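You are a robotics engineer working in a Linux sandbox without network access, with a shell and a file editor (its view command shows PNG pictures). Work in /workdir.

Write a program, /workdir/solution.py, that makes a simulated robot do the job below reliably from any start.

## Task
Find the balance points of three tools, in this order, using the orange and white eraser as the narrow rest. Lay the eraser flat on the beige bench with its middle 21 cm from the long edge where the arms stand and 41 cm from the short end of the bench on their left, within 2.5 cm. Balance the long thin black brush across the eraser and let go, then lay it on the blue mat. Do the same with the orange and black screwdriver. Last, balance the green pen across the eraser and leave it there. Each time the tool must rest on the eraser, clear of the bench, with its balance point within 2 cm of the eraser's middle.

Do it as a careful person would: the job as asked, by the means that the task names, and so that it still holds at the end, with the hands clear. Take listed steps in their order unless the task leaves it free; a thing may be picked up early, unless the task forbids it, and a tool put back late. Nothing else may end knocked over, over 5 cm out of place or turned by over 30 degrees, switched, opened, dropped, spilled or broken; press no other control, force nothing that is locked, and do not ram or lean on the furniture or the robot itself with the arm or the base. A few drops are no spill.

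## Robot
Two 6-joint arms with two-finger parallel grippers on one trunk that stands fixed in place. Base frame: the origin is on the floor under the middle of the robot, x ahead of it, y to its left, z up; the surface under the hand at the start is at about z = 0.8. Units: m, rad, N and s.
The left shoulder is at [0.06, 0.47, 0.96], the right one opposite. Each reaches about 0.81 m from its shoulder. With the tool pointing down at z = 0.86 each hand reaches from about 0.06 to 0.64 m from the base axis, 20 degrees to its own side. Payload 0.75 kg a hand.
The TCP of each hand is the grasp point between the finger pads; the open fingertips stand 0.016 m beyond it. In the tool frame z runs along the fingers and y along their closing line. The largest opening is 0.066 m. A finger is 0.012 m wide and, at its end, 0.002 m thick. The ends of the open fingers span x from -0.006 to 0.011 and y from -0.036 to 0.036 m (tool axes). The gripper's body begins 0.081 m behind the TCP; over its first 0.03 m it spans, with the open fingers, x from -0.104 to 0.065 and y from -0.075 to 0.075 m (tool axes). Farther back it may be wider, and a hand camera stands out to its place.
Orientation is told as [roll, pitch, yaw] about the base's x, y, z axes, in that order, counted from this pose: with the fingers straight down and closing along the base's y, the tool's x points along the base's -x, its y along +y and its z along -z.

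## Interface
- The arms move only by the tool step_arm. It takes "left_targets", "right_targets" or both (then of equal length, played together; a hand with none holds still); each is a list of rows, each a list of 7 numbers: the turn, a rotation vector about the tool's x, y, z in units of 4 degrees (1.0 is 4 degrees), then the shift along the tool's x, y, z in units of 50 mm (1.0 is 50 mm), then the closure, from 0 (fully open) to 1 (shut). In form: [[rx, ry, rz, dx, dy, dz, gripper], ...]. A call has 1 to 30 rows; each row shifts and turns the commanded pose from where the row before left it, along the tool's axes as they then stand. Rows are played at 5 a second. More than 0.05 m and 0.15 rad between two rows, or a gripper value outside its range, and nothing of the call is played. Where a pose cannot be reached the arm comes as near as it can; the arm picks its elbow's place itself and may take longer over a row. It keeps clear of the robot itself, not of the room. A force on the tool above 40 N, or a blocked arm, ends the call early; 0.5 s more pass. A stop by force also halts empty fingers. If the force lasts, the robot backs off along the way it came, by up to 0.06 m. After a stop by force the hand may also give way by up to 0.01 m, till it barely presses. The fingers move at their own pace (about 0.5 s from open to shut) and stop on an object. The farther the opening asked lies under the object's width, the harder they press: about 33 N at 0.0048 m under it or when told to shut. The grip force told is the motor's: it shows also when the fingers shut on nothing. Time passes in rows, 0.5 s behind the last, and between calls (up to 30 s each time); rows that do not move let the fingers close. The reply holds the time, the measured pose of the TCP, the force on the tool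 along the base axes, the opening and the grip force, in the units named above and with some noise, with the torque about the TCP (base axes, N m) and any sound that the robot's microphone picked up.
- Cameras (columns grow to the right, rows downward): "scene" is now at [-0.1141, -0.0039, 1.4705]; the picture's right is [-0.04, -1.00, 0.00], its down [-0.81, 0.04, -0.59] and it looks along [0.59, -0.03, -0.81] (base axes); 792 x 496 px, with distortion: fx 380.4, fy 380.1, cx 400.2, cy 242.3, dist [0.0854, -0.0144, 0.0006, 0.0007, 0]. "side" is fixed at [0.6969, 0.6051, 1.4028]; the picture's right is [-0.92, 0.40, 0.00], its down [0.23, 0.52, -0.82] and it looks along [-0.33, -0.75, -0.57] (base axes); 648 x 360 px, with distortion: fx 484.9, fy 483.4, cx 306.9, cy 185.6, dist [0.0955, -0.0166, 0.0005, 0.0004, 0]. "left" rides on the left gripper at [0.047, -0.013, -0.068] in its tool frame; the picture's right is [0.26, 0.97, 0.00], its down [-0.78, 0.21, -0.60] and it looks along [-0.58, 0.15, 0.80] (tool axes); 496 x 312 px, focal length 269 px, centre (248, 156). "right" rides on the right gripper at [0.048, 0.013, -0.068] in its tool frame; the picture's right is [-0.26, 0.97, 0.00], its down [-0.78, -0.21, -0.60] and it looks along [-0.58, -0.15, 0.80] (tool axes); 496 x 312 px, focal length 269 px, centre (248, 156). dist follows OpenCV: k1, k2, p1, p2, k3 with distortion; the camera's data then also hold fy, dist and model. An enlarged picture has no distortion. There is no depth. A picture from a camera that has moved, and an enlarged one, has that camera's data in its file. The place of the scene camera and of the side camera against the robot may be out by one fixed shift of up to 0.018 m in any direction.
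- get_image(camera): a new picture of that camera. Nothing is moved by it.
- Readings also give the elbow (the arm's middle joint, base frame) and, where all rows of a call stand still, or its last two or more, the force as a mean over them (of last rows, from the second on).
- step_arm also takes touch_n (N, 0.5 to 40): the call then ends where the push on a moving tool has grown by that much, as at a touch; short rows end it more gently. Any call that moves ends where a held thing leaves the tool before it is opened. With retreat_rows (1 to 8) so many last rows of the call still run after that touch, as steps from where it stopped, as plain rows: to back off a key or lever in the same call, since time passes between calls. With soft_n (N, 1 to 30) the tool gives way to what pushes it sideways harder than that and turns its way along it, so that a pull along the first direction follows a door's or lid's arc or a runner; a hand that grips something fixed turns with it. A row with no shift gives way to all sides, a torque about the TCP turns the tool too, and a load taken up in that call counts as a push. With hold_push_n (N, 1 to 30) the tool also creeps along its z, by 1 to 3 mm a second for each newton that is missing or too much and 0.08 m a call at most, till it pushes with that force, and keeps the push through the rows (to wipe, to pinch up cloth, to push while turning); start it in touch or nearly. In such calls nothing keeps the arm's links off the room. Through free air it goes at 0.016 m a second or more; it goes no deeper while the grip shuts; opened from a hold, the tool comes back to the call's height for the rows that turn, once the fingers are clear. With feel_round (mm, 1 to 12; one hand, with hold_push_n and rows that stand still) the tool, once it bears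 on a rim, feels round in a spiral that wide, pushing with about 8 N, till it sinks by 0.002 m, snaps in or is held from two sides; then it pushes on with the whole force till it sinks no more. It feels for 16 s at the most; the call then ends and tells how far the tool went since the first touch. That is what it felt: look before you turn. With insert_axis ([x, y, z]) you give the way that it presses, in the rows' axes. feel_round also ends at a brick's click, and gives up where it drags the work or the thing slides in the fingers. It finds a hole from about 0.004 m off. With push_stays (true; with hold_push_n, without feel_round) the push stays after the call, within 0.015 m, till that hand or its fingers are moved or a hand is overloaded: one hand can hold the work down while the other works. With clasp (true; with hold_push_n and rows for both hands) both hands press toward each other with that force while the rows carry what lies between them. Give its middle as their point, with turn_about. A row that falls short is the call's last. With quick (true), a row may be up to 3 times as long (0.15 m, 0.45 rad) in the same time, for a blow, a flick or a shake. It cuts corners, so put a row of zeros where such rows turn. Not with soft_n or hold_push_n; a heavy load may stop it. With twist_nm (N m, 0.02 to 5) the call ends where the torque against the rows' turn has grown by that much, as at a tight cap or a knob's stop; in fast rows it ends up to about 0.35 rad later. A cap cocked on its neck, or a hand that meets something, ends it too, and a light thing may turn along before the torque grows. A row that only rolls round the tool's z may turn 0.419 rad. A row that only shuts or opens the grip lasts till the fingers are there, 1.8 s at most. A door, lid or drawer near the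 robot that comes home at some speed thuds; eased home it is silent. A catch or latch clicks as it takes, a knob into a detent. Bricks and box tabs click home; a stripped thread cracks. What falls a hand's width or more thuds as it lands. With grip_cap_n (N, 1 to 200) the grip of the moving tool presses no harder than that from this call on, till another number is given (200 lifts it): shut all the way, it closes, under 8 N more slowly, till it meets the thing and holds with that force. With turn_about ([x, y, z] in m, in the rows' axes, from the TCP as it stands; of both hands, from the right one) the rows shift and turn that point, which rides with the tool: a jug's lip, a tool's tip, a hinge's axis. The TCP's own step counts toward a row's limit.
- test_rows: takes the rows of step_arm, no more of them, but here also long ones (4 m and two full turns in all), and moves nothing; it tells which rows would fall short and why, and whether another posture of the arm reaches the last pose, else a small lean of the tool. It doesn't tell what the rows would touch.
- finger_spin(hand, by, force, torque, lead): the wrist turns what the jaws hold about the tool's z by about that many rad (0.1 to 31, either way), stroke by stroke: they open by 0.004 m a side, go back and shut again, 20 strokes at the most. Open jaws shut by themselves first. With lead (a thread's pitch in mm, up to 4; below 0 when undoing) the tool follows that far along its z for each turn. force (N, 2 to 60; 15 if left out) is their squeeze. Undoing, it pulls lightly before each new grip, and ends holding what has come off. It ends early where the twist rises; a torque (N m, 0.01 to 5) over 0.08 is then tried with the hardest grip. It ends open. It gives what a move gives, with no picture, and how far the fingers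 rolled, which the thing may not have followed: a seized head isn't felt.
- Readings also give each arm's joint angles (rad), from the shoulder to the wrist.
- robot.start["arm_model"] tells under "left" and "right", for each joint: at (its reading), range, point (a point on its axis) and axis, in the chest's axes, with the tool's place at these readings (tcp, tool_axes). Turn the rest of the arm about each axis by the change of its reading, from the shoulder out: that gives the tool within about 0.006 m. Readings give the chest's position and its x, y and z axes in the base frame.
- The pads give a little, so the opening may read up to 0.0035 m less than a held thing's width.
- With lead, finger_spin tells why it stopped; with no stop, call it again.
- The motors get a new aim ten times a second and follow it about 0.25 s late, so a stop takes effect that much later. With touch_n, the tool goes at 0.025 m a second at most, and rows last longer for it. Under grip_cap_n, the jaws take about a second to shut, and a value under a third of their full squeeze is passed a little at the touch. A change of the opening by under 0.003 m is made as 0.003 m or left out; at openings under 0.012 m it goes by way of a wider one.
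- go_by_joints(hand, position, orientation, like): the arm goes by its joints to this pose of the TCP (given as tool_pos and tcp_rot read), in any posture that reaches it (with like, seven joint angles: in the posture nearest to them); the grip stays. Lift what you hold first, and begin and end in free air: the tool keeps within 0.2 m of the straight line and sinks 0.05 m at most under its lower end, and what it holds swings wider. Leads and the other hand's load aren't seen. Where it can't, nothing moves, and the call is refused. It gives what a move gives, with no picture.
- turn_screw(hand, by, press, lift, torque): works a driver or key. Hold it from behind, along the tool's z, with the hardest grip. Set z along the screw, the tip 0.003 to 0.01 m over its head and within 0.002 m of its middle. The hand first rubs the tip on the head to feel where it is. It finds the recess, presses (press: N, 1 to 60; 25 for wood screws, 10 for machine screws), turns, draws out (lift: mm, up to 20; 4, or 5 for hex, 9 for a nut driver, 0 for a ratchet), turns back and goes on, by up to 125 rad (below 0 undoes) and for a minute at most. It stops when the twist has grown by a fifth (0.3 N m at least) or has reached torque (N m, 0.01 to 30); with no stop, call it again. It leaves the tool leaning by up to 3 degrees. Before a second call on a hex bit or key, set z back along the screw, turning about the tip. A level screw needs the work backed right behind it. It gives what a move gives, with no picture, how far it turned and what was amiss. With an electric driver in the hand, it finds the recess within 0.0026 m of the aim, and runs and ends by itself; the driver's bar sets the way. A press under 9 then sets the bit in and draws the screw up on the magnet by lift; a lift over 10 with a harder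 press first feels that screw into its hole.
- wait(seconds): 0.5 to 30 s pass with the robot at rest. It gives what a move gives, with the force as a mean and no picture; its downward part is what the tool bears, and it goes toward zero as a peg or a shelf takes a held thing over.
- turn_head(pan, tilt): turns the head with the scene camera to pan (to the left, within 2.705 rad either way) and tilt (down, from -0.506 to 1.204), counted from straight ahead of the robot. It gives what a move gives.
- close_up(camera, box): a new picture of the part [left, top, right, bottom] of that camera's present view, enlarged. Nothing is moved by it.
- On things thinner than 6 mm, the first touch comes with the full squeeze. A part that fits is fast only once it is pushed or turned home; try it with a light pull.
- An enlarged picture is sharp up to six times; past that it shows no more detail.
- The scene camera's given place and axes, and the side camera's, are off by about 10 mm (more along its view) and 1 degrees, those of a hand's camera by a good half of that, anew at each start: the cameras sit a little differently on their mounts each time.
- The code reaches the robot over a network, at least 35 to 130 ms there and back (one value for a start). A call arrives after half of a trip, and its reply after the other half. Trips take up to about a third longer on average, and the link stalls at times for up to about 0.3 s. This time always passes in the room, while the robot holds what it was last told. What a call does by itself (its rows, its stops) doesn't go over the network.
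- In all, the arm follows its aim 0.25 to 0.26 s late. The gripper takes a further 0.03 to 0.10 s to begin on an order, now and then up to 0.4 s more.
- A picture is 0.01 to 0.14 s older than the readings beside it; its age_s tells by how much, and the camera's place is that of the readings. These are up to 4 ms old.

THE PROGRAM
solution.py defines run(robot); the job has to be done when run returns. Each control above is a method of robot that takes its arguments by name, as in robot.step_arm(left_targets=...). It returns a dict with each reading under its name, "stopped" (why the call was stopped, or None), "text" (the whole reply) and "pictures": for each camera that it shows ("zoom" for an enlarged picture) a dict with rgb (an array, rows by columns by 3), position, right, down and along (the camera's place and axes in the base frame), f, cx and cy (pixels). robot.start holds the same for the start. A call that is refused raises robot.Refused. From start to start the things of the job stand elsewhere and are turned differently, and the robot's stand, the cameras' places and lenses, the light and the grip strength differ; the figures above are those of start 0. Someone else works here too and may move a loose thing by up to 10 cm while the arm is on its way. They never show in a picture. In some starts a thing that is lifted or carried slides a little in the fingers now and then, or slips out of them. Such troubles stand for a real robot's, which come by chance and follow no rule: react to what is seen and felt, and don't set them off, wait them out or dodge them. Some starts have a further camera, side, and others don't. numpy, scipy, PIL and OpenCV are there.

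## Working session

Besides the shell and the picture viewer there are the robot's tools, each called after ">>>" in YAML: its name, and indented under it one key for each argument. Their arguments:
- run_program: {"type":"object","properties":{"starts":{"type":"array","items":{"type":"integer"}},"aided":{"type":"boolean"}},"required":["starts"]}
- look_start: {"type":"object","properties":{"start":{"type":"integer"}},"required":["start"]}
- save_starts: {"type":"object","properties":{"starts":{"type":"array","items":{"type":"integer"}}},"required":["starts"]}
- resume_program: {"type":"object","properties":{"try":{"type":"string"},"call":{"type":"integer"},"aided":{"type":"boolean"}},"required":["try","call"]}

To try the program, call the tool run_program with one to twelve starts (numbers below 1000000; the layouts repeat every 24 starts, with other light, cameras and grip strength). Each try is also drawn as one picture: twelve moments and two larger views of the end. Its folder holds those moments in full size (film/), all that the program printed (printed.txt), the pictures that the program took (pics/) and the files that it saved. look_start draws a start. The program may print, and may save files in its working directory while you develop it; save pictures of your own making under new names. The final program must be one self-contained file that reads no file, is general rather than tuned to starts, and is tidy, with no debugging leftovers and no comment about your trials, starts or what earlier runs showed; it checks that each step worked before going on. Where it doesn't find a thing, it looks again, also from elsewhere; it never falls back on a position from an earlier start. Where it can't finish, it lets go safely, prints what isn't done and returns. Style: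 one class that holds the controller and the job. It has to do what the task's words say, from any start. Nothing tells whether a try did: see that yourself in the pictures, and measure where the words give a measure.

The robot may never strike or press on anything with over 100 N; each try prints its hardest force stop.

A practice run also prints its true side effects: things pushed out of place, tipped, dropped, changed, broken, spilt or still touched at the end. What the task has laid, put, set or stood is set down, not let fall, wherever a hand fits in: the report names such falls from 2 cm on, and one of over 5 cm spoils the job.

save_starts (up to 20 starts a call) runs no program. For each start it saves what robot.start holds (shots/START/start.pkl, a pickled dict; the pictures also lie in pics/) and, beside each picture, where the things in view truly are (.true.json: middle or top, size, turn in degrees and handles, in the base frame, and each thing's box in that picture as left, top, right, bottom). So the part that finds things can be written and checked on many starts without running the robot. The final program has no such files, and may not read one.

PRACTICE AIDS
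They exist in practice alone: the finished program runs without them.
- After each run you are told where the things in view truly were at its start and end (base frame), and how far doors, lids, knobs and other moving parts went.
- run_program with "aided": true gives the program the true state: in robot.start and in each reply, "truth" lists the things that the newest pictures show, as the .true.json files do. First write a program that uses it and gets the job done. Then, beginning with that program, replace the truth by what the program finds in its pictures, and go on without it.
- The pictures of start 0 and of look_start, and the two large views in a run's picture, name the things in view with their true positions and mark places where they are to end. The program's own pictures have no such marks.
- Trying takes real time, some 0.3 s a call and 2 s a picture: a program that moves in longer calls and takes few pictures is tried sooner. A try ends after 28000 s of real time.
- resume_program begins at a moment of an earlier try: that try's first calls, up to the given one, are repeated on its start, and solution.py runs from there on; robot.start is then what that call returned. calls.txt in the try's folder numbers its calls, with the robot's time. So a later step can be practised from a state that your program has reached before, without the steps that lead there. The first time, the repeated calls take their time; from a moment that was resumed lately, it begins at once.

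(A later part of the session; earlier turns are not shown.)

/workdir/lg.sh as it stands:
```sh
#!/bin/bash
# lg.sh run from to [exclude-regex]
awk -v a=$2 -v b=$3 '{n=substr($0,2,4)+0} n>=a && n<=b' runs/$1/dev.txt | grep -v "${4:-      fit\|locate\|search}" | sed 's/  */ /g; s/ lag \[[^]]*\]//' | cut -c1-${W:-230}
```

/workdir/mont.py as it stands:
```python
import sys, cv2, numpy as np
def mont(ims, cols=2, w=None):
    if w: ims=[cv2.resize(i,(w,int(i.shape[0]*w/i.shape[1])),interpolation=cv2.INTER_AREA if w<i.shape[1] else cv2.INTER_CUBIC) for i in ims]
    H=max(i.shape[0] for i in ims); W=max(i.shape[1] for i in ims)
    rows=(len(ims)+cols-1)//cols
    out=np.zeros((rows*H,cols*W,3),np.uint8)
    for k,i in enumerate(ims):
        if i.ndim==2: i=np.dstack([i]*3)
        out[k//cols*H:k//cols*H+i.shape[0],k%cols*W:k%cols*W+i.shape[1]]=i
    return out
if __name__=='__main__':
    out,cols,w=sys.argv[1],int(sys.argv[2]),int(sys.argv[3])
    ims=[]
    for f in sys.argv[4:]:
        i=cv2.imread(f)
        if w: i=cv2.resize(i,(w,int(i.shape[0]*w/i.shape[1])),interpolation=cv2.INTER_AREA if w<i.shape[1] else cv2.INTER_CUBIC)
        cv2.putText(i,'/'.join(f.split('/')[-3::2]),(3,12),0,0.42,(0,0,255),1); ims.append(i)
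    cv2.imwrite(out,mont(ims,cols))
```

```bash
cd /workdir && awk '{n=substr($0,2,4)+0} n>=0 && n<=270' runs/012_start48/dev.txt | grep -v "   fit\|locate\|search\|look scene \(pen\|mat\|screw\|eraser\)" | sed 's/  */ /g' | awk '{n=substr($0,2,4)+0} n<=32 || n>=72' | cut -c1-185 | head -150
```

```text
[ 0 0] SURVEY
[ 1 4] move left by [-66.2 357.6 11.6] err [-0.1 0.8 4.3] [ 1. -0.8 0. ] tips 237.6 F[11.4, -0.4, 4.5] lag [ 18.3 9.1 -8.4 -17.3 0.5 18.4] w66.0
[ 3 8] move right by [ -39.3 -359.3 -55.6] err [-0.1 0.5 1.9] [-0.7 -1.1 -0. ] tips 235.3 F[1.6, 1.6, 7.5] lag [-13.1 -9.7 -0.1 16.3 0.1 -13.4] w66.0
[ 10 11] find screwdriver 0.72 [0.3 0.2]
[ 11 11] find brush 0.74 [ 0.4 -0. ]
[ 12 11] look scene brush [402. -34.1 804.4] h179.0 p0.1 ERR [ 1. -16.1 0.4] h-1.0 tilt 0 [0.8, 0.809]
[ 12 11] find eraser 0.81 [ 0.3 -0.1]
[ 13 11] find mat 0.91 [ 0.7 -0.1]
[ 28 25] move left by [ 0.4 -120.1 -30.8] err [-0.8 -1.2 -1.1] [-0.1 0.2 -0.2] tips 202.8 F[-7.8, 5.5, -4.7] lag [-2.4 0.5 14.1 -3.3 4.2 -5.3] w66.0
[ 29 25] find pen 0.30 [0.8 0.2]
[ 30 28] move left by [ 0.8 -198.8 1.1] err [-0.1 -0.3 -1.7] [-0.2 -0.1 0.1] tips 202.2 F[-7.3, 12.7, -6.8] lag [ 0.1 3.1 16.5 -0.8 -6. 1.8] w66.0
[ 31 28] find pen 0.29 [0.8 0.2]
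[ 32 31] move left by [180.1 150.3 1.7] err [-0.4 0.6 -0.1] [-0. -0. 0.1] tips 203.9 F[-15.7, 5.0, -6.9] lag [-1.1 1. 19.8 -0.8 -7.2 -0.1] w66.0
[ 72 80] move right by [ 0. 0. 61.6] err [ 1.7 -0.5 -0. ] [-0.1 0. 0.1] tips 103.9 F[-0.4, -1.2, -8.9] lag [ 0.2 52.7 9.3 4.4 -2.6 -2.9] w50.2
[ 74 83] move right by [-84. -2.1 -3.2] err [ 1. -0.2 0.1] [-0. -0.1 0.2] tips 104.1 F[14.3, 16.2, -1.0] lag [-3.3 43.9 -2. 0.3 3.6 -1.4] w66.0
[ 76 84] look right eraser [ 430.1 -107.6 806. ] h179.9 p0.1 ERR [10.1 -7.6 -0. ] h-0.1 tilt 0 [0.8, 0.812]
[ 77 84] plan brush->eraser cost 1.5 right at [25. 0. 12.7] way -1.0 tilt 10 open 42 goal [ 430.4 -108.8 816.6] h-90 q [[0.99, -0.16, 1.08, 1.07], [1.3, 0.17, 0.95, -0.97]] (0.0s)
[ 78 86] move right by [-20.5 81.8 0.4] err [-1.4 0.2 -0.9] [ 0.4 0.1 -0.1] tips 102.9 F[-12.9, -20.4, -3.9] lag [-1.7 6.3 11.6 -0.9 -1.3 -1.2] w66.0
[ 79 86] look right brush [410.8 -24.4 804.5] h179.6 p0.1 ERR [ 9.8 -6.4 0.5] h-0.4 tilt 0 [0.8, 0.809]
[ 80 88] move right by [ 57. 0.8 -45.9] err [1. 2.7 3.2] [-0.6 -0.2 0.2] tips 58.0 F[0.4, 1.7, 5.5] lag [ 1.4 1.7 6.4 7.1 0.3 -2.5] w66.0
[ 82 90] look right MISSED brush [410.8 -24.4 804.5] h179.6 p0.1 ERR [-15.2 46.6 0.5] h-2.4 tilt 0 [0.8, 0.809]
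[ 83 90] look scene MISSED brush [410.8 -24.4 804.5] h179.6 p0.1 ERR [-15.2 46.6 0.5] h-2.4 tilt 0 [0.8, 0.809]
[ 83 90] SURVEY
[ 84 92] move right by [ 0. 0. 40.] err [-0.6 0. -1.9] [ 0.5 0.1 -0.2] tips 92.8 F[-0.6, -0.3, -10.2] lag [ 1.9 55.5 6.6 0.8 4.1 1.2] w41.8
[ 85 94] move right by [-19.9 -27.3 9.9] err [-0.2 0.3 3.4] [-0.5 -0.1 0. ] tips 107.2 F[14.9, 21.3, -0.6] lag [ 1. 44.1 5.8 0.7 -9.6 2.5] w41.8
[ 87 99] move right by [-106.7 -499.6 126.6] err [0. 2.7 3. ] [-0.1 0.2 0.2] tips 237.0 F[-8.4, 4.5, -8.7] lag [12. 0.7 8.6 1.1 0.1 16.7] w66.0
[ 91 100] look scene brush [435.6 -78.5 804.4] h-178.4 p0.0 ERR [ 9.6 -7.5 0.4] h-0.4 tilt 0 [0.8, 0.809]
[ 93 100] bench [264. 305. 800.] h-0.2 p-0.0 ERR [ 9. -5. 0.] h-0.2 tilt 0 None
[ 93 100] plan brush->eraser cost 10.8 right at [23. 0. 11.6] way -1.0 tilt 0 open 42 goal [ 430.6 -108.2 816.6] h-90 q [[1.01, -0.0, 1.17, 0.81], [1.16, 0.0, 1.12, -0.83]] (0.1s)
[ 93 100] plan brush->bench cost 10.9 right at [22. 0. 12.7] way -1.0 tilt 10 open 42 goal [342.6 -85.3 804.5] h-90 q [[1.15, -0.16, 0.99, 0.94], [1.53, 0.16, 0.79, -0.81]] (0.1s)
[ 94 106] move right by [ 93.2 475.1 -132.3] err [ 1.2 0.2 -3.6] [ 0.4 0.2 -0.1] tips 100.2 F[-11.5, -17.4, -3.4] lag [-3.5 11.5 6.2 -3.9 -0.5 -5.1] w66.0
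[ 95 106] look right brush [435. -77.2 804.4] h-178.3 p0.1 ERR [ 9. -6.2 0.4] h-0.3 tilt 0 [0.8, 0.809]
[ 96 108] move right by [ 55. 2.4 -44.7] err [-1.6 0.6 -1.6] [0.3 0.3 0.1] tips 53.3 F[-15.4, -15.9, 0.5] lag [ 4.6 7.4 12. -4. 4.6 5.7] w66.0
[ 98 110] look right brush [435. -77.3 804.5] h-178.3 p0.1 ERR [ 9. -6.3 0.5] h-0.3 tilt 0 [0.8, 0.809]
[ 99 112] move right by [ 0.3 -1.5 -37.1] err [0.4 0.2 0. ] [0.1 0.1 0. ] tips 16.9 F[2.1, 3.7, 6.7] lag [ 2.2 6.6 -6. 2.5 8.3 0.9] w42.5
[100 112] look right MISSED brush [435. -77.3 804.5] h-178.3 p0.1 ERR [ 9. -6.3 0.5] h-0.3 tilt 0 [0.8, 0.809]
[101 112] look scene brush [435. -77.3 804.5] h-178.3 p0.1 ERR [ 9. -6.3 0.5] h-0.3 tilt 0 [0.8, 0.809]
[102 114] move right by [ -0.3 -0.2 -12.8] err [2. 1.5 9.9] [-0.5 -0.5 0.2] tips 13.8 F[7.7, 8.7, 20.8] lag [ 1.3 -10.5 -14.3 2.5 18.7 3.1] w43.1
[103 115] move right by [-2. -1.5 -9.9] err [ 2.7 1.9 10. ] [-0.7 -1. 0. ] tips 13.7 F[5.3, 6.8, 26.4] lag [ 1.4 -26. -14.6 -1.7 15.9 5.7] w43.1
[104 116] move right by [ -2.7 -1.9 -10. ] err [ 2.9 1.8 10. ] [-0.7 -1.1 0. ] tips 13.7 F[-9.9, -11.4, 28.2] lag [ 1.8 -26. -13.7 -8.7 5.6 9. ] w42.5
[105 117] move right by [ -2.9 -1.8 -10. ] err [ 2.7 1.6 10.1] [-0.7 -1. -0.1] tips 13.8 F[-6.9, -7.8, 31.1] lag [ 1.5 -26. -12.8 -13. -4.7 8.3] w42.2
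[106 119] !! stopped in row 3 (right hand): the force on the tool passed its limit at 40 N (the readings are from after the stop); the commanded pose is now the measured one ['stops so 
[106 119] SURVEY
[107 120] !! None ['stops so far: 1, the hardest at 40 N']
[107 120] move right by [ 0. 0. 40.] err [ 1.7 1.3 11.1] [-0.8 -0.9 0.2] tips 64.6 F[-1.7, -0.8, -10.1] lag [-0.3 26.8 12.2 -1.5 -3.8 3.6] w42.5
[108 122] !! None ['stops so far: 1, the hardest at 40 N']
[108 122] move right by [-7.9 -8.8 38.5] err [ 0.8 0.4 12. ] [-1. -1. -0.1] tips 115.4 F[0.8, -0.4, -9.8] lag [-0.9 22.4 15.6 1.3 -7. -0.1] w42.5
[109 123] !! None ['stops so far: 1, the hardest at 40 N']
[110 127] !! None ['stops so far: 1, the hardest at 40 N']
[110 127] move right by [-149.2 -466.9 116.2] err [-1. 1. -0.7] [-1. -0.7 0. ] tips 232.6 F[3.3, 0.8, -9.1] lag [-16. 11.5 22. 23.4 -8.8 -15.6] w65.4
[111 128] !! None ['stops so far: 1, the hardest at 40 N']
[114 128] look scene brush [435.1 -77.5 804.5] h-178.3 p0.1 ERR [ 9.1 -6.5 0.5] h-0.3 tilt 0 [0.8, 0.809]
[116 128] bench [264. 305.7 800. ] h-0.2 p-0.0 ERR [ 9. -4.3 0. ] h-0.2 tilt 0 None
[116 128] plan brush->eraser cost 10.7 right at [25. 0. 12.7] way -1.0 tilt 10 open 42 goal [ 432.5 -104.9 816.6] h-90 q [[1.15, -0.17, 1.0, 0.95], [1.28, 0.17, 0.96, -0.97]] (0.0s)
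[116 128] plan brush->bench cost 10.9 right at [25. 0. 12.7] way -1.0 tilt 10 open 42 goal [342.7 -84.6 804.5] h-90 q [[1.15, -0.17, 1.0, 0.95], [1.54, 0.16, 0.79, -0.82]] (0.1s)
[117 134] !! None ['stops so far: 1, the hardest at 40 N']
[117 134] move right by [ 96.3 476.5 -129.4] err [-1.5 1.1 -3.6] [ 0.5 0.2 -0.2] tips 100.1 F[-12.2, -17.6, -3.9] lag [-0.7 4.8 10.2 -5.3 -1. 0.1] w65.4
[118 134] look right brush [434.9 -76.9 804.5] h-178.3 p0.2 ERR [ 8.9 -5.9 0.5] h-0.3 tilt 0 [0.8, 0.809]
[119 136] !! None ['stops so far: 1, the hardest at 40 N']
[119 136] move right by [ 56.2 1. -43.6] err [0.5 1.3 1. ] [-0.1 -0. 0.1] tips 56.2 F[-9.0, -11.3, 2.5] lag [ 2.4 5. 7.2 4.3 6.2 -2.6] w65.4
[120 138] !! None ['stops so far: 1, the hardest at 40 N']
[121 138] look right brush [434.7 -76.9 804.6] h-178.3 p0.2 ERR [ 8.7 -5.9 0.6] h-0.3 tilt 0 [0.8, 0.809]
[122 140] !! None ['stops so far: 1, the hardest at 40 N']
[122 140] move right by [ -2. -1.4 -38.6] err [ 1. -0.9 -0.1] [ 0.1 0. -0. ] tips 17.0 F[1.8, 1.3, 5.2] lag [-1.6 4.4 -1.6 4.2 4.7 -5.1] w41.5
[123 140] look right MISSED brush [434.7 -76.9 804.6] h-178.3 p0.2 ERR [ 8.7 -5.9 0.6] h-0.3 tilt 0 [0.8, 0.809]
[124 140] look scene brush [434.6 -76.9 804.6] h-178.3 p0.2 ERR [ 8.6 -5.9 0.6] h-0.3 tilt 0 [0.8, 0.809]
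[125 142] !! None ['stops so far: 1, the hardest at 40 N']
[125 142] move right by [ -1. 0.9 -12.7] err [ 3. 1. 10.] [-0.6 -0.8 -0. ] tips 14.0 F[4.1, 4.2, 16.5] lag [ -4. -13.3 -4.7 1.5 7.8 -9.1] w41.8
[126 143] !! None ['stops so far: 1, the hardest at 40 N']
[126 143] move right by [ -3. -1. -10.] err [3.5 1.4 9.9] [-0.6 -0.9 0.4] tips 13.9 F[1.7, -0.4, 21.8] lag [ -5.5 -26. -9.4 -6. 9.8 -3.8] w41.8
[127 144] !! None ['stops so far: 1, the hardest at 40 N']
[127 144] move right by [-3.5 -1.4 -9.9] err [3.7 2. 9.7] [-0.7 -1.2 -0.2] tips 13.7 F[4.5, 2.4, 30.1] lag [ -5.7 -26. -13. -15.4 7.7 1.3] w42.2
[128 146] !! None ['stops so far: 1, the hardest at 40 N']
[128 146] move right by [-3.7 -2. -9.7] err [3.7 2.3 9.7] [-0.8 -1.1 -0.6] tips 13.6 F[1.9, -0.5, 34.9] lag [ -6.6 -26. -15.8 -21.8 2.9 -8.3] w41.8
[129 147] !! None ['stops so far: 1, the hardest at 40 N']
[129 147] move right by [-3.7 -2.3 -9.7] err [3.5 2.1 9.7] [-0.8 -1.1 -0.4] tips 13.6 F[-6.4, -13.0, 36.9] lag [ -7.6 -26. -18.1 -27.5 -6. -15.4] w41.5
[130 148] !! stopped in row 2 (right hand): the force on the tool passed its limit at 40 N (the readings are from after the stop); the commanded pose is now the measured one ['stops so 
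[130 148] SURVEY
[131 150] !! None ['stops so far: 2, the hardest at 40 N']
[131 150] move right by [ 0. 0. 40.] err [-0.2 0.8 10.5] [-1. -0.7 0.5] tips 63.9 F[0.8, -1.2, -9.7] lag [ 0.2 19.9 23.4 -0.1 -10.4 7.5] w41.5
[132 151] !! None ['stops so far: 2, the hardest at 40 N']
[132 151] move right by [-7.5 -8.4 38.3] err [-0.2 0.4 12.7] [-1. -0.9 -0.4] tips 116.2 F[-16.5, -17.0, -5.1] lag [ 1.3 -22.8 27.3 0.8 -12.1 -0.6] w41.5
[133 152] !! None ['stops so far: 2, the hardest at 40 N']
[134 156] !! None ['stops so far: 2, the hardest at 40 N']
[134 156] move right by [-146. -468.5 116.5] err [-2.2 -4.3 2.7] [-0.9 -1. 0.1] tips 236.0 F[2.6, 0.3, -8.8] lag [-32. 10.7 23.9 27.3 -10.6 -32. ] w65.7
[135 157] !! None ['stops so far: 2, the hardest at 40 N']
[138 157] look scene brush [434.7 -76.9 804.6] h-178.3 p0.2 ERR [ 8.7 -5.9 0.6] h-0.3 tilt 0 [0.8, 0.809]
[140 157] bench [263.8 306.2 800. ] h-0.2 p-0.0 ERR [ 8.8 -3.8 0. ] h-0.2 tilt 0 None
[140 157] plan brush->eraser cost 10.8 right at [23. 0. 11.6] way -1.0 tilt 0 open 42 goal [435.7 -99.8 816.6] h-90 q [[0.99, -0.01, 1.19, 0.82], [1.1, 0.0, 1.15, -0.83]] (0.0s)
[140 157] plan brush->bench cost 11.1 right at [20. 0. 11.6] way -1.0 tilt 0 open 42 goal [ 342.4 -114.1 804.6] h-90 q [[0.97, -0.01, 1.2, 0.81], [1.5, -0.0, 0.94, -0.7]] (0.1s)
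[141 164] !! None ['stops so far: 2, the hardest at 40 N']
[141 164] move right by [ 92.8 477.5 -132.4] err [-0.1 0.9 -4.4] [0.4 0.2 0.2] tips 99.4 F[-11.7, -17.7, -3.4] lag [ 0.1 9.5 8.4 -5. -2.5 3.5] w65.7
[142 164] look right brush [434.6 -76.6 804.7] h-178.3 p0.2 ERR [ 8.6 -5.6 0.7] h-0.3 tilt 0 [0.8, 0.809]
[143 165] !! None ['stops so far: 2, the hardest at 40 N']
[143 165] move right by [ 57.1 1.3 -43.9] err [-1.7 1. -0.5] [-0.1 -0.1 -0.1] tips 54.8 F[-16.0, -17.0, -1.1] lag [ 5.4 0.9 20.3 -5.1 -4.9 5.8] w65.7
[144 167] !! None ['stops so far: 2, the hardest at 40 N']
[145 167] look right brush [434.5 -76.6 804.7] h-178.3 p0.2 ERR [ 8.5 -5.6 0.7] h-0.3 tilt 0 [0.8, 0.809]
[146 169] !! None ['stops so far: 2, the hardest at 40 N']
[146 169] move right by [ 1.4 -1.7 -38.1] err [ 0.8 -0.9 -0.5] [ 0.2 0.3 -0. ] tips 16.6 F[2.7, 3.3, 6.4] lag [ 0.8 5.6 -6.8 4.6 11.2 -3.3] w41.8
[147 169] look right brush [434.6 -76.3 804.8] h-178.3 p0.2 ERR [ 8.6 -5.3 0.8] h-0.3 tilt 0 [0.8, 0.809]
[148 171] !! None ['stops so far: 2, the hardest at 40 N']
[148 171] move right by [ -0.6 0.8 -11.1] err [1.9 0.6 8.3] [-0.3 -0.4 0. ] tips 12.6 F[7.2, 8.6, 19.4] lag [ -0.6 -7.8 -14. 3.1 21.8 -3.5] w42.2
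[149 172] !! None ['stops so far: 2, the hardest at 40 N']
[149 172] move right by [-1.9 -0.6 -8.3] err [2.5 1.1 8.5] [-0.8 -1.1 0.1] tips 12.5 F[7.6, 8.9, 25.5] lag [ -1.3 -26. -6.3 -0.7 11.1 -0.5] w42.5
[150 173] !! None ['stops so far: 2, the hardest at 40 N']
[150 173] move right by [-2.5 -1.1 -8.5] err [2.8 1.5 8.6] [-0.7 -0.8 0.1] tips 12.7 F[-14.3, -16.4, 20.1] lag [ -2.5 -26. 10.4 -4.8 -3.7 2.7] w41.8
[151 174] !! None ['stops so far: 2, the hardest at 40 N']
[151 174] move right by [-2.8 -1.5 -8.6] err [2.9 1.7 8.3] [-0.5 -0.6 -0.3] tips 12.5 F[-12.2, -13.7, 27.6] lag [ -3.9 -26. -2.3 -6.3 2. -2.5] w41.8
[152 176] !! None ['stops so far: 2, the hardest at 40 N']
[152 176] move right by [-2.9 -1.7 -8.3] err [3.1 2.1 8.3] [-0.7 -0.7 0.1] tips 12.4 F[2.4, 0.9, 35.8] lag [ -5. -26. -10. -7.8 6. -0.6] w42.2
[153 177] !! None ['stops so far: 2, the hardest at 40 N']
[153 177] move right by [-3.1 -2.1 -2.5] err [2.4 1.3 2.5] [-0.3 -0.4 -0.3] tips 12.6 F[-3.7, -8.3, 29.8] lag [ -6.2 -25.8 -19.2 -9.2 -1.9 -4.6] w41.2
[154 178] !! None ['stops so far: 2, the hardest at 40 N']
[154 178] pre-grip right w41.8 g1.3 tips 12.9 F[0.4, 0.0, 16.4] brush [434.6 -76.3 804.8] h-178.3 p0.2 ERR [ 8.6 -5.3 0.8] h-0.3 tilt 0 [0.8, 0.809]
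[155 180] !! None ['stops so far: 2, the hardest at 40 N']
[155 180] gripped right w0.6 g4.1 tips 12.8 F[-4.4, -7.2, 14.4] brush [435.6 -74.8 804.7] h-178.0 p0.1 ERR [ 9.6 -19.8 0.7] h2.0 tilt 0 [0.8, 0.809] inhand [-20.6 0. 24.1] [-0. -0.2]
[156 182] !! None ['stops so far: 2, the hardest at 40 N']
[156 182] loosed right w13.6 g0.1 tips 13.0 F[-2.5, -3.6, 12.9] brush [435.6 -74.8 804.4] h-178.0 p0.0 ERR [ 9.6 -19.8 0.4] h2.0 tilt 0 [0.8, 0.809]
[157 183] !! None ['stops so far: 2, the hardest at 40 N']
[157 183] opened right w33.5 g0.1 tips 12.6 F[3.8, 3.8, 15.9] brush [435.6 -74.8 804.4] h-178.0 p0.0 ERR [ 9.6 -19.8 0.4] h2.0 tilt 0 [0.8, 0.809]
[158 185] !! None ['stops so far: 2, the hardest at 40 N']
[158 185] move right by [ 0. 0. 40.] err [ -3. -2.6 -21.5] [ 1.7 1.7 -0. ] tips 30.7 F[-1.4, -1.1, -8.6] lag [ 4.5 78.2 10.4 -2.2 -1.6 3.9] w33.5
[159 187] !! None ['stops so far: 2, the hardest at 40 N']
[159 187] move right by [-5.5 -6.2 72.8] err [ 1. -0.6 3.1] [-0.3 -0.2 0.1] tips 107.0 F[9.0, 9.8, -3.8] lag [ 2. 71.9 11.8 -1.5 -2.5 3.2] w33.5
[160 188] !! None ['stops so far: 2, the hardest at 40 N']
[160 188] SURVEY
[161 192] !! None ['stops so far: 2, the hardest at 40 N']
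[161 192] move right by [-146.6 -468. 126.8] err [0.4 3.3 3.4] [ 1.4 -0.3 -0.3] tips 236.6 F[3.0, 1.1, -9.1] lag [ 32. 30.9 15.6 -24.5 -7.4 32. ] w65.7
[162 193] !! None ['stops so far: 2, the hardest at 40 N']
[165 193] look scene brush [435.4 -60.1 804.4] h179.4 p0.1 ERR [ 9.4 -5.1 0.4] h-0.6 tilt 0 [0.8, 0.809]
[167 193] bench [264. 306.7 800. ] h-0.2 p-0.0 ERR [ 9. -3.3 0. ] h-0.2 tilt 0 None
[167 193] plan eraser->bench cost 8.6 right at [13. 0. 9.9] way -1.0 tilt 0 open 34 goal [ 427.6 -103.9 806.3] h180 q [[1.0, -0.0, 1.18, 0.82], [1.12, -0.0, 1.11, 0.81]] (0.0s)
[167 193] plan eraser->bench cost 8.6 right at [13. 0. 9.9] way -1.0 tilt 0 open 34 goal [ 342.5 -143.6 806.3] h-120 q [[1.0, -0.0, 1.18, 0.82], [1.6, -0.0, 0.9, -0.19]] (0.1s)
[168 199] !! None ['stops so far: 2, the hardest at 40 N']
[168 199] move right by [ 95.6 465.8 -132.4] err [ 0.6 0.5 -5.9] [0.4 0.5 0.1] tips 97.8 F[-12.4, -16.6, -1.2] lag [-3.7 11. 7. 0.3 -1.8 -2.2] w65.7
[169 199] look right eraser [437.8 -89.7 805.8] h179.6 p0.2 ERR [ 9.8 -4.7 -0.2] h-0.4 tilt 0 [0.8, 0.812]
[170 201] !! None ['stops so far: 2, the hardest at 40 N']
[170 201] move right by [ 66.4 -0.4 -43.1] err [-0. -2. -1.] [0.4 0.4 0.1] tips 53.5 F[-16.1, -15.1, 0.5] lag [-0.8 5.7 13.2 -0.3 3.3 1.2] w65.7
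[171 203] !! None ['stops so far: 2, the hardest at 40 N']
[172 203] look right eraser [438.2 -89.5 805.7] h179.7 p0.2 ERR [10.2 -4.5 -0.3] h-0.3 tilt 0 [0.8, 0.812]
[173 205] !! None ['stops so far: 2, the hardest at 40 N']
[173 205] move right by [ -2. 3.2 -34.3] err [-0.1 0.8 -0.6] [ 0. 0.1 -0.2] tips 19.2 F[3.7, 2.7, 6.1] lag [-2.3 6.5 -3.9 -2.4 6.8 -6.1] w35.7
[174 205] look right eraser [438.2 -89.5 805.7] h179.7 p0.2 ERR [10.2 -4.5 -0.3] h-0.3 tilt 0 [0.8, 0.812]
[175 207] !! None ['stops so far: 2, the hardest at 40 N']
[175 207] move right by [ -0.1 -1.2 -15.1] err [-0.9 0.4 -1.8] [-0.3 -0.1 0.1] tips 1.7 F[2.7, 2.4, 6.3] lag [-1.6 2.5 5.5 0.6 -5.4 -5.1] w35.7
[176 208] !! None ['stops so far: 2, the hardest at 40 N']
[176 208] move right by [ 0.9 -0.4 1.8] err [-0.4 -0.5 -1.8] [0.3 0.1 0.1] tips 1.7 F[-14.4, -15.6, 1.6] lag [-1.4 6.6 11.9 1.2 -3.4 -2.5] w32.9
[177 209] !! None ['stops so far: 2, the hardest at 40 N']
[177 209] move right by [0.4 0.5 1.8] err [-0.1 -0.4 -1. ] [ 0.3 -0. 0.1] tips 2.5 F[2.4, 0.3, -7.6] lag [-0.5 50. 9.4 -3.2 2.3 4.7] w32.9
[178 210] !! None ['stops so far: 2, the hardest at 40 N']
```

```bash
cd /workdir && W=170 ./lg.sh 012_start48 32 50 "   fit\|locate\|search\|stops so"; W=170 ./lg.sh 012_start48 178 262 "   fit\|locate\|search\|stops so\|move right\|loosed\|opened"; W=170 ./lg.sh 012_start58 5 36 "   fit\|locate\|search\|stops so"
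```

```text
[ 32 31] move left by [180.1 150.3 1.7] err [-0.4 0.6 -0.1] [-0. -0. 0.1] tips 203.9 F[-15.7, 5.0, -6.9] w66.0
[ 33 31] find pen 0.31 [0.8 0.2]
[ 34 34] move left by [-179.6 169.4 30.1] err [-2.6 2.3 1.6] [-0.1 0.1 0. ] tips 235.5 F[11.6, -1.5, 4.6] w66.0
[ 36 37] move right by [ 9.6 200.2 -30.7] err [-0.6 -2.6 -0.7] [ 0.2 -0.1 -0.1] tips 203.2 F[-9.0, -6.6, -5.7] w66.0
[ 37 37] find pen 0.42 [ 0.5 -0.5]
[ 38 37] look scene MISSED pen [ 464. -474. 805.] h88.0 p0.0 ERR [ 23. -244. 0.] h-92.0 tilt 0 [0.8, 0.81]
[ 39 40] move right by [ 0.6 202.6 0.7] err [-1.1 1.7 -1.9] [ 0.2 0.1 -0.1] tips 202.0 F[-9.4, -13.6, -6.9] w66.0
[ 40 40] find pen 0.57 [ 0.4 -0.3]
[ 41 40] look scene MISSED pen [ 414. -254. 805.] h176.0 p0.0 ERR [-27. -24. 0.] h-4.0 tilt 0 [0.8, 0.81]
[ 42 44] move right by [ -14.7 -401.1 27.6] err [-0.1 1.8 0. ] [-0. -0.2 -0.1] tips 234.0 F[-7.5, 5.3, -8.4] w66.0
[ 43 45] bench [258.5 294. 800. ] h-0.9 p-0.0 ERR [ 3.5 -16. -0. ] h-0.9 tilt 0 None
[ 43 45] plan eraser->bench cost 0.5 right at [-3. 0. 9.9] way -1.0 tilt 0 open 50 goal [ 417.2 -118.5 806.1] h179 q [[1.45, -0.0, 0.97, 1.08], [1.16, -0.0, 1.09, 0.79]] 
[ 44 50] move right by [ -62.5 476.4 -130.1] err [ 0.7 -0.2 -2.4] [0. 0.1 0.3] tips 101.6 F[-4.9, -16.3, -2.2] w66.0
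[ 45 50] look right eraser [282.3 -78.7 806.1] h178.9 p0.1 ERR [ 5.3 -15.7 0.1] h-1.1 tilt 0 [0.8, 0.812]
[ 46 52] move right by [ 95.1 3.1 -47.1] err [-0.4 0.6 0.8] [-0.2 0.1 0.2] tips 55.6 F[-9.3, -13.7, 2.4] w66.0
[ 48 53] look right eraser [285.7 -72.9 806.1] h179.6 p0.1 ERR [ 8.7 -9.9 0.1] h-0.4 tilt 0 [0.8, 0.812]
[ 49 55] move right by [ -3.6 4.9 -33.1] err [0.5 0.3 0.2] [-0.3 -0. 0.2] tips 20.2 F[0.5, 0.1, 6.3] w49.9
[ 50 55] look right eraser [285.7 -70.7 806. ] h179.6 p0.1 ERR [ 8.7 -7.7 -0. ] h-0.4 tilt 0 [0.8, 0.812]
[180 212] pre-grip right w32.9 g0.1 tips 1.6 F[-8.1, -8.7, 0.0] eraser [438.2 -89.5 805.7] h179.7 p0.2 ERR [10.2 -4.5 -0.3] h-0.3 tilt 0 [0.8, 0.812]
[181 214] gripped right w21.1 g19.0 tips 1.6 F[4.3, 2.5, 1.3] eraser [438.3 -89.3 805.7] h179.9 p0.2 ERR [10.3 -4.3 -0.3] h-0.1 tilt 0 [0.8, 0.812] inhand [-13. 0. 11.9] 
[183 216] look right eraser [437.4 -89.9 819.9] h-180.0 p0.9 ERR [ 9.4 -4.9 0.9] h0.0 tilt 0 [0.813, 0.825] inhand [-12.5 -0.1 11.3] [-0.2 -0.3]
[184 216] look scene eraser [436.8 -89.8 819.5] h-179.9 p0.8 ERR [ 8.8 -4.8 0.5] h0.1 tilt 0 [0.813, 0.825] inhand [-12.4 -0.1 11.4] [-0.2 -0.3]
[187 218] look right eraser [ 427.4 -103.9 825. ] h179.8 p0.2 ERR [ 9.4 -4.9 1. ] h-0.2 tilt 1 [0.818, 0.83] inhand [-12.4 -0.1 11.2] [-0.2 -0.5]
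[188 218] look scene MISSED eraser [ 427.4 -103.9 825. ] h179.8 p0.2 ERR [ 9.4 -4.9 1. ] h-0.2 tilt 1 [0.818, 0.83] inhand [-12.4 -0.1 11.2] [-0.2 -0.5]
[195 226] set right w21.1 g19.0 tips 2.1 F[1.7, 1.1, 3.4] eraser [ 429.4 -102.6 807.3] h179.6 p-0.5 ERR [ 9.4 -4.6 1.3] h-0.4 tilt 1 [0.8, 0.812] inhand [-12.4 -0.1 11.2]
[203 236] look right eraser [ 430.9 -102.5 806. ] h179.5 p0.1 ERR [10.9 -4.5 -0. ] h-0.5 tilt 0 [0.8, 0.812]
[204 236] look scene eraser [ 430.7 -102.9 805.9] h179.6 p0.1 ERR [10.7 -4.9 -0.1] h-0.4 tilt 0 [0.8, 0.812]
[204 236] plan brush->eraser cost 1.5 right at [25. 0. 12.7] way -1.0 tilt 10 open 34 goal [ 430.7 -103.9 816.6] h-90 q [[1.07, -0.16, 1.04, 1.0], [1.28, 0.16, 0.95, -0.9
[206 237] look right brush [435.6 -58.9 804.5] h179.1 p0.1 ERR [ 9.6 -4.9 0.5] h0.1 tilt 0 [0.8, 0.809]
[209 242] look right brush [435.5 -58.8 804.5] h179.1 p0.1 ERR [ 9.5 -4.8 0.5] h0.1 tilt 0 [0.8, 0.809]
[211 244] look right MISSED brush [435.5 -58.8 804.5] h179.1 p0.1 ERR [ 9.5 -4.8 0.5] h0.1 tilt 0 [0.8, 0.809]
[212 244] look scene brush [435.5 -58.8 804.5] h179.1 p0.1 ERR [ 9.5 -4.8 0.5] h0.1 tilt 0 [0.8, 0.809]
[220 252] pre-grip right w33.5 g1.0 tips 2.6 F[-4.4, -7.0, 3.1] brush [435.5 -58.8 804.5] h179.1 p0.1 ERR [ 9.5 -4.8 0.5] h0.1 tilt 0 [0.8, 0.809]
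[221 255] gripped right w13.0 g19.3 tips 2.7 F[-5.3, -7.3, -0.8] brush [435.4 -58.7 804.6] h178.7 p0.1 ERR [ 9.4 -3.7 -0.4] h-0.3 tilt 0 [0.8, 0.809] inhand [-22. 0. 19.3
[223 256] look right brush [401.4 -58.9 821. ] h178.2 p5.3 ERR [-24.6 -3.9 2. ] h-0.8 tilt 0 [0.814, 0.823] inhand [11. -0.7 12. ] [ 0.5 -15.1]
[224 256] look scene MISSED brush [401.4 -58.9 821. ] h178.2 p5.3 ERR [-24.6 -3.9 2. ] h-0.8 tilt 0 [0.814, 0.823] inhand [11. -0.7 12. ] [ 0.5 -15.1]
[227 263] look right brush [ 432.6 -104.6 826.3] h-90.2 p-0.1 ERR [ 11.6 -38.6 -3.7] h-1.2 tilt 5 [0.819, 0.841] inhand [10.4 -1.1 13. ] [ 0.4 -14.5]
[227 263] look right eraser [ 430.2 -102.4 805.9] h179.7 p0.1 ERR [10.2 -4.4 -0.1] h-0.3 tilt 0 [0.8, 0.812]
[228 263] look scene brush [ 432.4 -105.8 826.5] h-89.3 p-5.0 ERR [ 11.4 -39.8 -3.5] h-0.3 tilt 5 [0.819, 0.841] inhand [11.6 -0.9 12.3] [ -0.8 -10.4]
[228 263] look scene eraser [ 430.3 -102. 805.9] h179.6 p0.1 ERR [10.3 -4. -0.1] h-0.4 tilt 0 [0.8, 0.812]
[233 268] look right brush [ 429.4 -103.2 821.9] h-90.0 p0.7 ERR [ 11.4 -39.2 -0.1] h1.0 tilt 1 [0.817, 0.828] inhand [10.9 -1. 12.7] [ -0.9 -10.6]
[233 268] look right eraser [ 430.2 -102. 805.9] h179.5 p0.1 ERR [10.2 -4. -0.1] h-0.5 tilt 0 [0.8, 0.812]
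[234 268] look scene brush [430.1 -68. 820.8] h-90.2 p0.0 ERR [12.1 -4. -1.2] h0.8 tilt 1 [0.817, 0.828] inhand [-23.6 -1. 19.9] [-0.7 -9.9]
[234 268] look scene eraser [ 430.3 -102.1 805.9] h179.4 p0.1 ERR [10.3 -4.1 -0.1] h-0.6 tilt 0 [0.8, 0.812]
[236 272] over right w13.0 g19.7 tips 17.3 F[14.5, 12.0, -6.1] brush [ 430.7 -102.7 818.9] h-90.7 p0.1 ERR [11.7 -3.7 -1.1] h0.3 tilt 1 [0.814, 0.826] inhand [-23.6 -1. 1
[238 274] set right w13.0 g19.7 tips 13.6 F[3.3, 3.5, 2.0] brush [ 429.5 -103.9 815.3] h-90.5 p-0.2 ERR [11.5 -2.9 -0.7] h0.5 tilt 0 [0.811, 0.821] inhand [-23.6 -1. 19.9
[246 286] look right brush [ 427.7 -104.6 816.3] h-91.2 p0.3 ERR [ 9.7 -3.6 0.3] h-0.2 tilt 0 [0.812, 0.821]
[246 286] look right eraser [ 428.9 -101.4 805.9] h179.8 p0.1 ERR [ 8.9 -3.4 -0.1] h-0.2 tilt 0 [0.8, 0.812]
[247 286] look scene brush [ 428.3 -105. 816.6] h-91.1 p0.1 ERR [10.3 -4. 0.6] h-0.1 tilt 0 [0.812, 0.821]
[247 286] look scene eraser [ 429.6 -101.9 806. ] h179.7 p0.2 ERR [ 9.6 -3.9 -0. ] h-0.3 tilt 0 [0.8, 0.812]
[247 286] BAL brush True under 12.2 pitch 0.1 eraser at [-3.2 1.5] true [-3. 1.9] tilt 0 [0.812, 0.821]
[247 286] plan brush->mat cost 7.9 right at [30. 0. 13.2] way -1.0 tilt 36 open 42 goal [644.1 -90.1 807.5] h-145 q [[1.57, 0.89, 0.71, -1.66], [0.87, 0.04, 0.54, -0.06]]
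[247 286] plan brush->bench cost 8.5 right at [22. 0. 12.7] way -1.0 tilt 10 open 42 goal [343.4 37.8 804.5] h-90 q [[1.27, 0.17, 0.97, -0.95], [0.97, 0.11, 1.03, -0.6]] 
[249 289] look right brush [ 428.4 -105.2 816.6] h-91.2 p0.1 ERR [10.4 -4.2 0.6] h-0.2 tilt 0 [0.812, 0.821]
[252 293] look right brush [ 428.4 -105.5 816.6] h-91.2 p0.1 ERR [10.4 -4.5 0.6] h-0.2 tilt 0 [0.812, 0.821]
[254 295] look right brush [ 428.6 -105.7 816.6] h-91.2 p0.0 ERR [10.6 -4.7 0.6] h-0.2 tilt 0 [0.812, 0.821]
[258 300] pre-grip right w42.2 g0.0 tips 11.3 F[7.0, 5.9, -8.4] brush [ 428.6 -105.7 816.6] h-91.2 p0.0 ERR [10.6 -4.7 0.6] h-0.2 tilt 0 [0.812, 0.821]
[259 302] gripped right w13.0 g18.8 tips 11.5 F[2.7, 2.9, -1.8] brush [ 429.2 -106. 816.6] h-91.2 p0.1 ERR [10.2 -5. 0.6] h-1.2 tilt 0 [0.812, 0.821] inhand [-16.8 0. 27.
[261 304] look right brush [ 428.2 -106.1 830.3] h-90.7 p0.2 ERR [10.2 -4.1 0.3] h-0.7 tilt 0 [0.825, 0.834] inhand [-17.4 -0. 27.9] [ -0.5 -33.6]
[262 304] look scene brush [ 428.4 -105.7 830.3] h-90.7 p0.2 ERR [10.4 -3.7 0.3] h-0.7 tilt 0 [0.825, 0.834] inhand [-17.4 -0. 28. ] [ -0.5 -33.6]
[ 10 11] find screwdriver 0.67 [0.5 0.4]
[ 11 11] look scene screwdriver [473.9 375.2 813. ] h179.8 p-3.4 ERR [15.9 24.2 -2. ] h-0.2 tilt 0 [0.8, 0.831]
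[ 11 11] find eraser 0.87 [0.4 0.1]
[ 12 11] look scene eraser [389.6 122.9 806.1] h-179.7 p0.1 ERR [19.6 21.9 0.1] h0.3 tilt 0 [0.8, 0.812]
[ 12 11] find mat 0.96 [0.6 0.1]
[ 13 11] look scene mat [634.4 125.6 801.3] h91.9 p0.0 ERR [20.4 22.6 0.3] h-179.1 tilt 0 [0.8, 0.803] (old)
[ 18 16] find brush 0.81 [0.3 0.3]
[ 19 16] look scene brush [348.2 285.1 804.4] h-179.7 p0.0 ERR [15.2 19.1 0.4] h0.3 tilt 0 [0.8, 0.809]
[ 24 20] find pen 0.84 [ 0.3 -0.2]
[ 25 20] look scene pen [ 330.5 -212.8 805. ] h-179.9 p0.0 ERR [26.5 9.2 -0. ] h0.1 tilt 0 [0.8, 0.81]
[ 28 24] bench [265.1 424. 800. ] h0.6 p-0.0 ERR [10.1 14. -0. ] h0.6 tilt 0 None
[ 28 24] plan eraser->bench cost 2.3 left at [16.5 0. 11.6] way -1.0 tilt 18 open 50 goal [434.5 15.8 806.1] h-179 q [[1.54, 0.38, 0.75, -1.23], [0.9, 0.31, 1.05, -1.14]]
[ 29 27] move left by [ 34.9 -353.8 -130.5] err [-0.1 2.8 -0.3] [-0.2 -0.2 0.3] tips 103.5 F[-8.9, 13.1, -3.2] w66.0
[ 30 27] look left eraser [371.6 107. 806. ] h-179.7 p0.1 ERR [ 1.6 6. -0. ] h0.3 tilt 0 [0.8, 0.812]
[ 30 27] plan eraser->bench cost 2.4 left at [16.5 0. 11.6] way -1.0 tilt 18 open 50 goal [420.8 6.8 806.1] h-180 q [[1.55, 0.38, 0.76, -1.26], [0.9, 0.31, 1.06, -1.16]] 
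[ 31 29] move left by [-17. -25.1 -0.1] err [ 1.7 -0.7 -1.7] [-0.1 0.1 0.1] tips 102.2 F[-6.6, 13.2, 0.7] w66.0
[ 32 29] look left eraser [370.9 106.7 805.8] h-179.6 p0.2 ERR [ 0.9 5.7 -0.2] h0.4 tilt 0 [0.8, 0.812]
[ 33 30] move left by [ 62. 0.8 -45.4] err [-5.1 -4. -1.1] [0.4 0.4 0. ] tips 53.6 F[1.1, -3.7, 5.1] w66.0
[ 35 32] look left eraser [370.1 106.8 805.9] h-179.5 p0.2 ERR [ 0.1 5.8 -0.1] h0.5 tilt 0 [0.8, 0.812]
[ 36 34] move left by [ 3.9 2.7 -31.6] err [-0.7 0.7 -1. ] [-0.1 0.1 0.2] tips 19.0 F[0.2, -3.2, 4.8] w50.4
```

```bash
cd /workdir && python3 mont.py /tmp/m.jpg 3 600 runs/012_start48/ov_091* runs/012_start48/ov_098* runs/012_start48/ov_100* runs/012_start48/ov_029* runs/012_start48/ov_031* runs/012_start48/ov_033*
```

```text
(no output)
```

View /tmp/m.jpg

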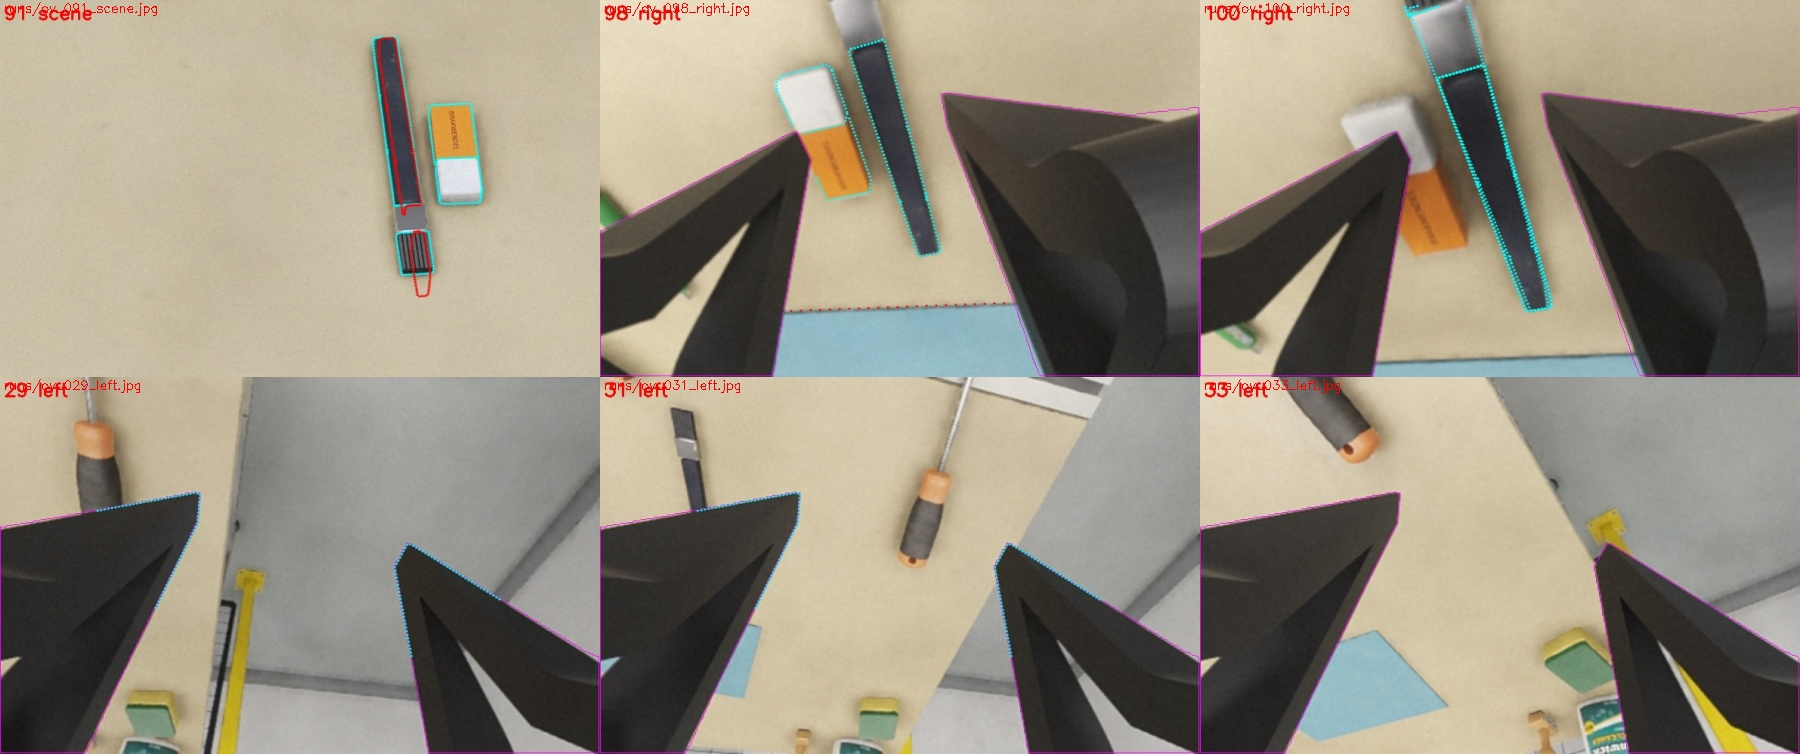

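```bash
cd /workdir && for n in 100 211 223 224 227 228 233 234; do W=150 ./lg.sh 012_start48 $n $n "stops so\|eraser\|mat\|bench"; done; python3 mont.py /tmp/m.jpg 3 640 runs/012_start48/ov_{211,223,224,227,228,234}*
```

```text
[100 112] fit right brush 125/195 m1
[100 112] search brush 0.62 [ 2. -0.1 -0. 0. 0. 0. ]
[100 112] fit right brush 126/195 m1
[100 112] fit right brush 125/195 m1
[100 112] fit right brush 116/206 m18
[100 112] locate brush [(92, 0.65, False), (90, 0.64, False)]
[100 112] look right MISSED brush [435. -77.3 804.5] h-178.3 p0.1 ERR [ 9. -6.3 0.5] h-0.3 tilt 0 [0.8, 0.809]
[211 244] fit right brush 132/172 m1
[211 244] search brush 0.55 [ 2. 0. -0. 0. 0. 0.]
[211 244] fit right brush 132/172 m1
[211 244] fit right brush 131/170 m1
[211 244] fit right brush 163/203 m15
[211 244] locate brush [(112, 0.77, False), (143, 0.8, True)]
[211 244] look right MISSED brush [435.5 -58.8 804.5] h179.1 p0.1 ERR [ 9.5 -4.8 0.5] h0.1 tilt 0 [0.8, 0.809]
[223 256] fit right brush 59/91 m1
[223 256] search brush 0.24 [36. 0.8 -0.1 0. 0. 0. ]
[223 256] fit right brush 31/89 m2
[223 256] fit right brush 76/85 m5
[223 256] locate brush [(43, 0.65, False), (72, 0.89, False)]
[223 256] look right brush [401.4 -58.9 821. ] h178.2 p5.3 ERR [-24.6 -3.9 2. ] h-0.8 tilt 0 [0.814, 0.823] inhand [11. -0.7 12. ] [ 0.5 -15.1]
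[224 256] search brush 0.18 [13.9 0.4 -1.3 0. 0. 0. ]
[224 256] locate brush [None, None]
[224 256] look scene MISSED brush [401.4 -58.9 821. ] h178.2 p5.3 ERR [-24.6 -3.9 2. ] h-0.8 tilt 0 [0.814, 0.823] inhand [11. -0.7 12. ] [ 0.5 -15.1]
[227 263] fit right brush 73/84 m2
[227 263] search brush 0.23 [-10. -2.1 0.1 0. 0. 0. ]
[227 263] fit right brush 76/86 m1
[227 263] locate brush [(71, 0.88, False), None]
[227 263] look right brush [ 432.6 -104.6 826.3] h-90.2 p-0.1 ERR [ 11.6 -38.6 -3.7] h-1.2 tilt 5 [0.819, 0.841] inhand [10.4 -1.1 13. ] [ 0.4 -14.5]
[228 263] fit scene brush 105/153 m6
[228 263] search brush 0.51 [-34. 3.9 -0.1 0. 0. 0. ]
[228 263] fit scene brush 156/168 m6
[228 263] locate brush [(150, 0.93, False), None]
[228 263] fit scene pen 142/174 m0
[228 263] look scene brush [ 432.4 -105.8 826.5] h-89.3 p-5.0 ERR [ 11.4 -39.8 -3.5] h-0.3 tilt 5 [0.819, 0.841] inhand [11.6 -0.9 12.3] [ -0.8 -10.4]
[233 268] fit right brush 74/84 m0
[233 268] search brush 0.21 [-10. -2.1 0. 0. 0. 0. ]
[233 268] fit right brush 74/84 m0
[233 268] locate brush [(69, 0.88, False), None]
[233 268] look right brush [ 429.4 -103.2 821.9] h-90.0 p0.7 ERR [ 11.4 -39.2 -0.1] h1.0 tilt 1 [0.817, 0.828] inhand [10.9 -1. 12.7] [ -0.9 -10.6]
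[234 268] fit scene brush 101/186 m1
[234 268] search brush 0.55 [-34. -0. 0.4 0. 0. 0. ]
[234 268] fit scene brush 101/186 m1
[234 268] fit scene brush 167/175 m5
[234 268] locate brush [(58, 0.54, False), (163, 0.95, False)]
[234 268] fit scene pen 164/192 m0
[234 268] look scene brush [430.1 -68. 820.8] h-90.2 p0.0 ERR [12.1 -4. -1.2] h0.8 tilt 1 [0.817, 0.828] inhand [-23.6 -1. 19.9] [-0.7 -9.9]
```

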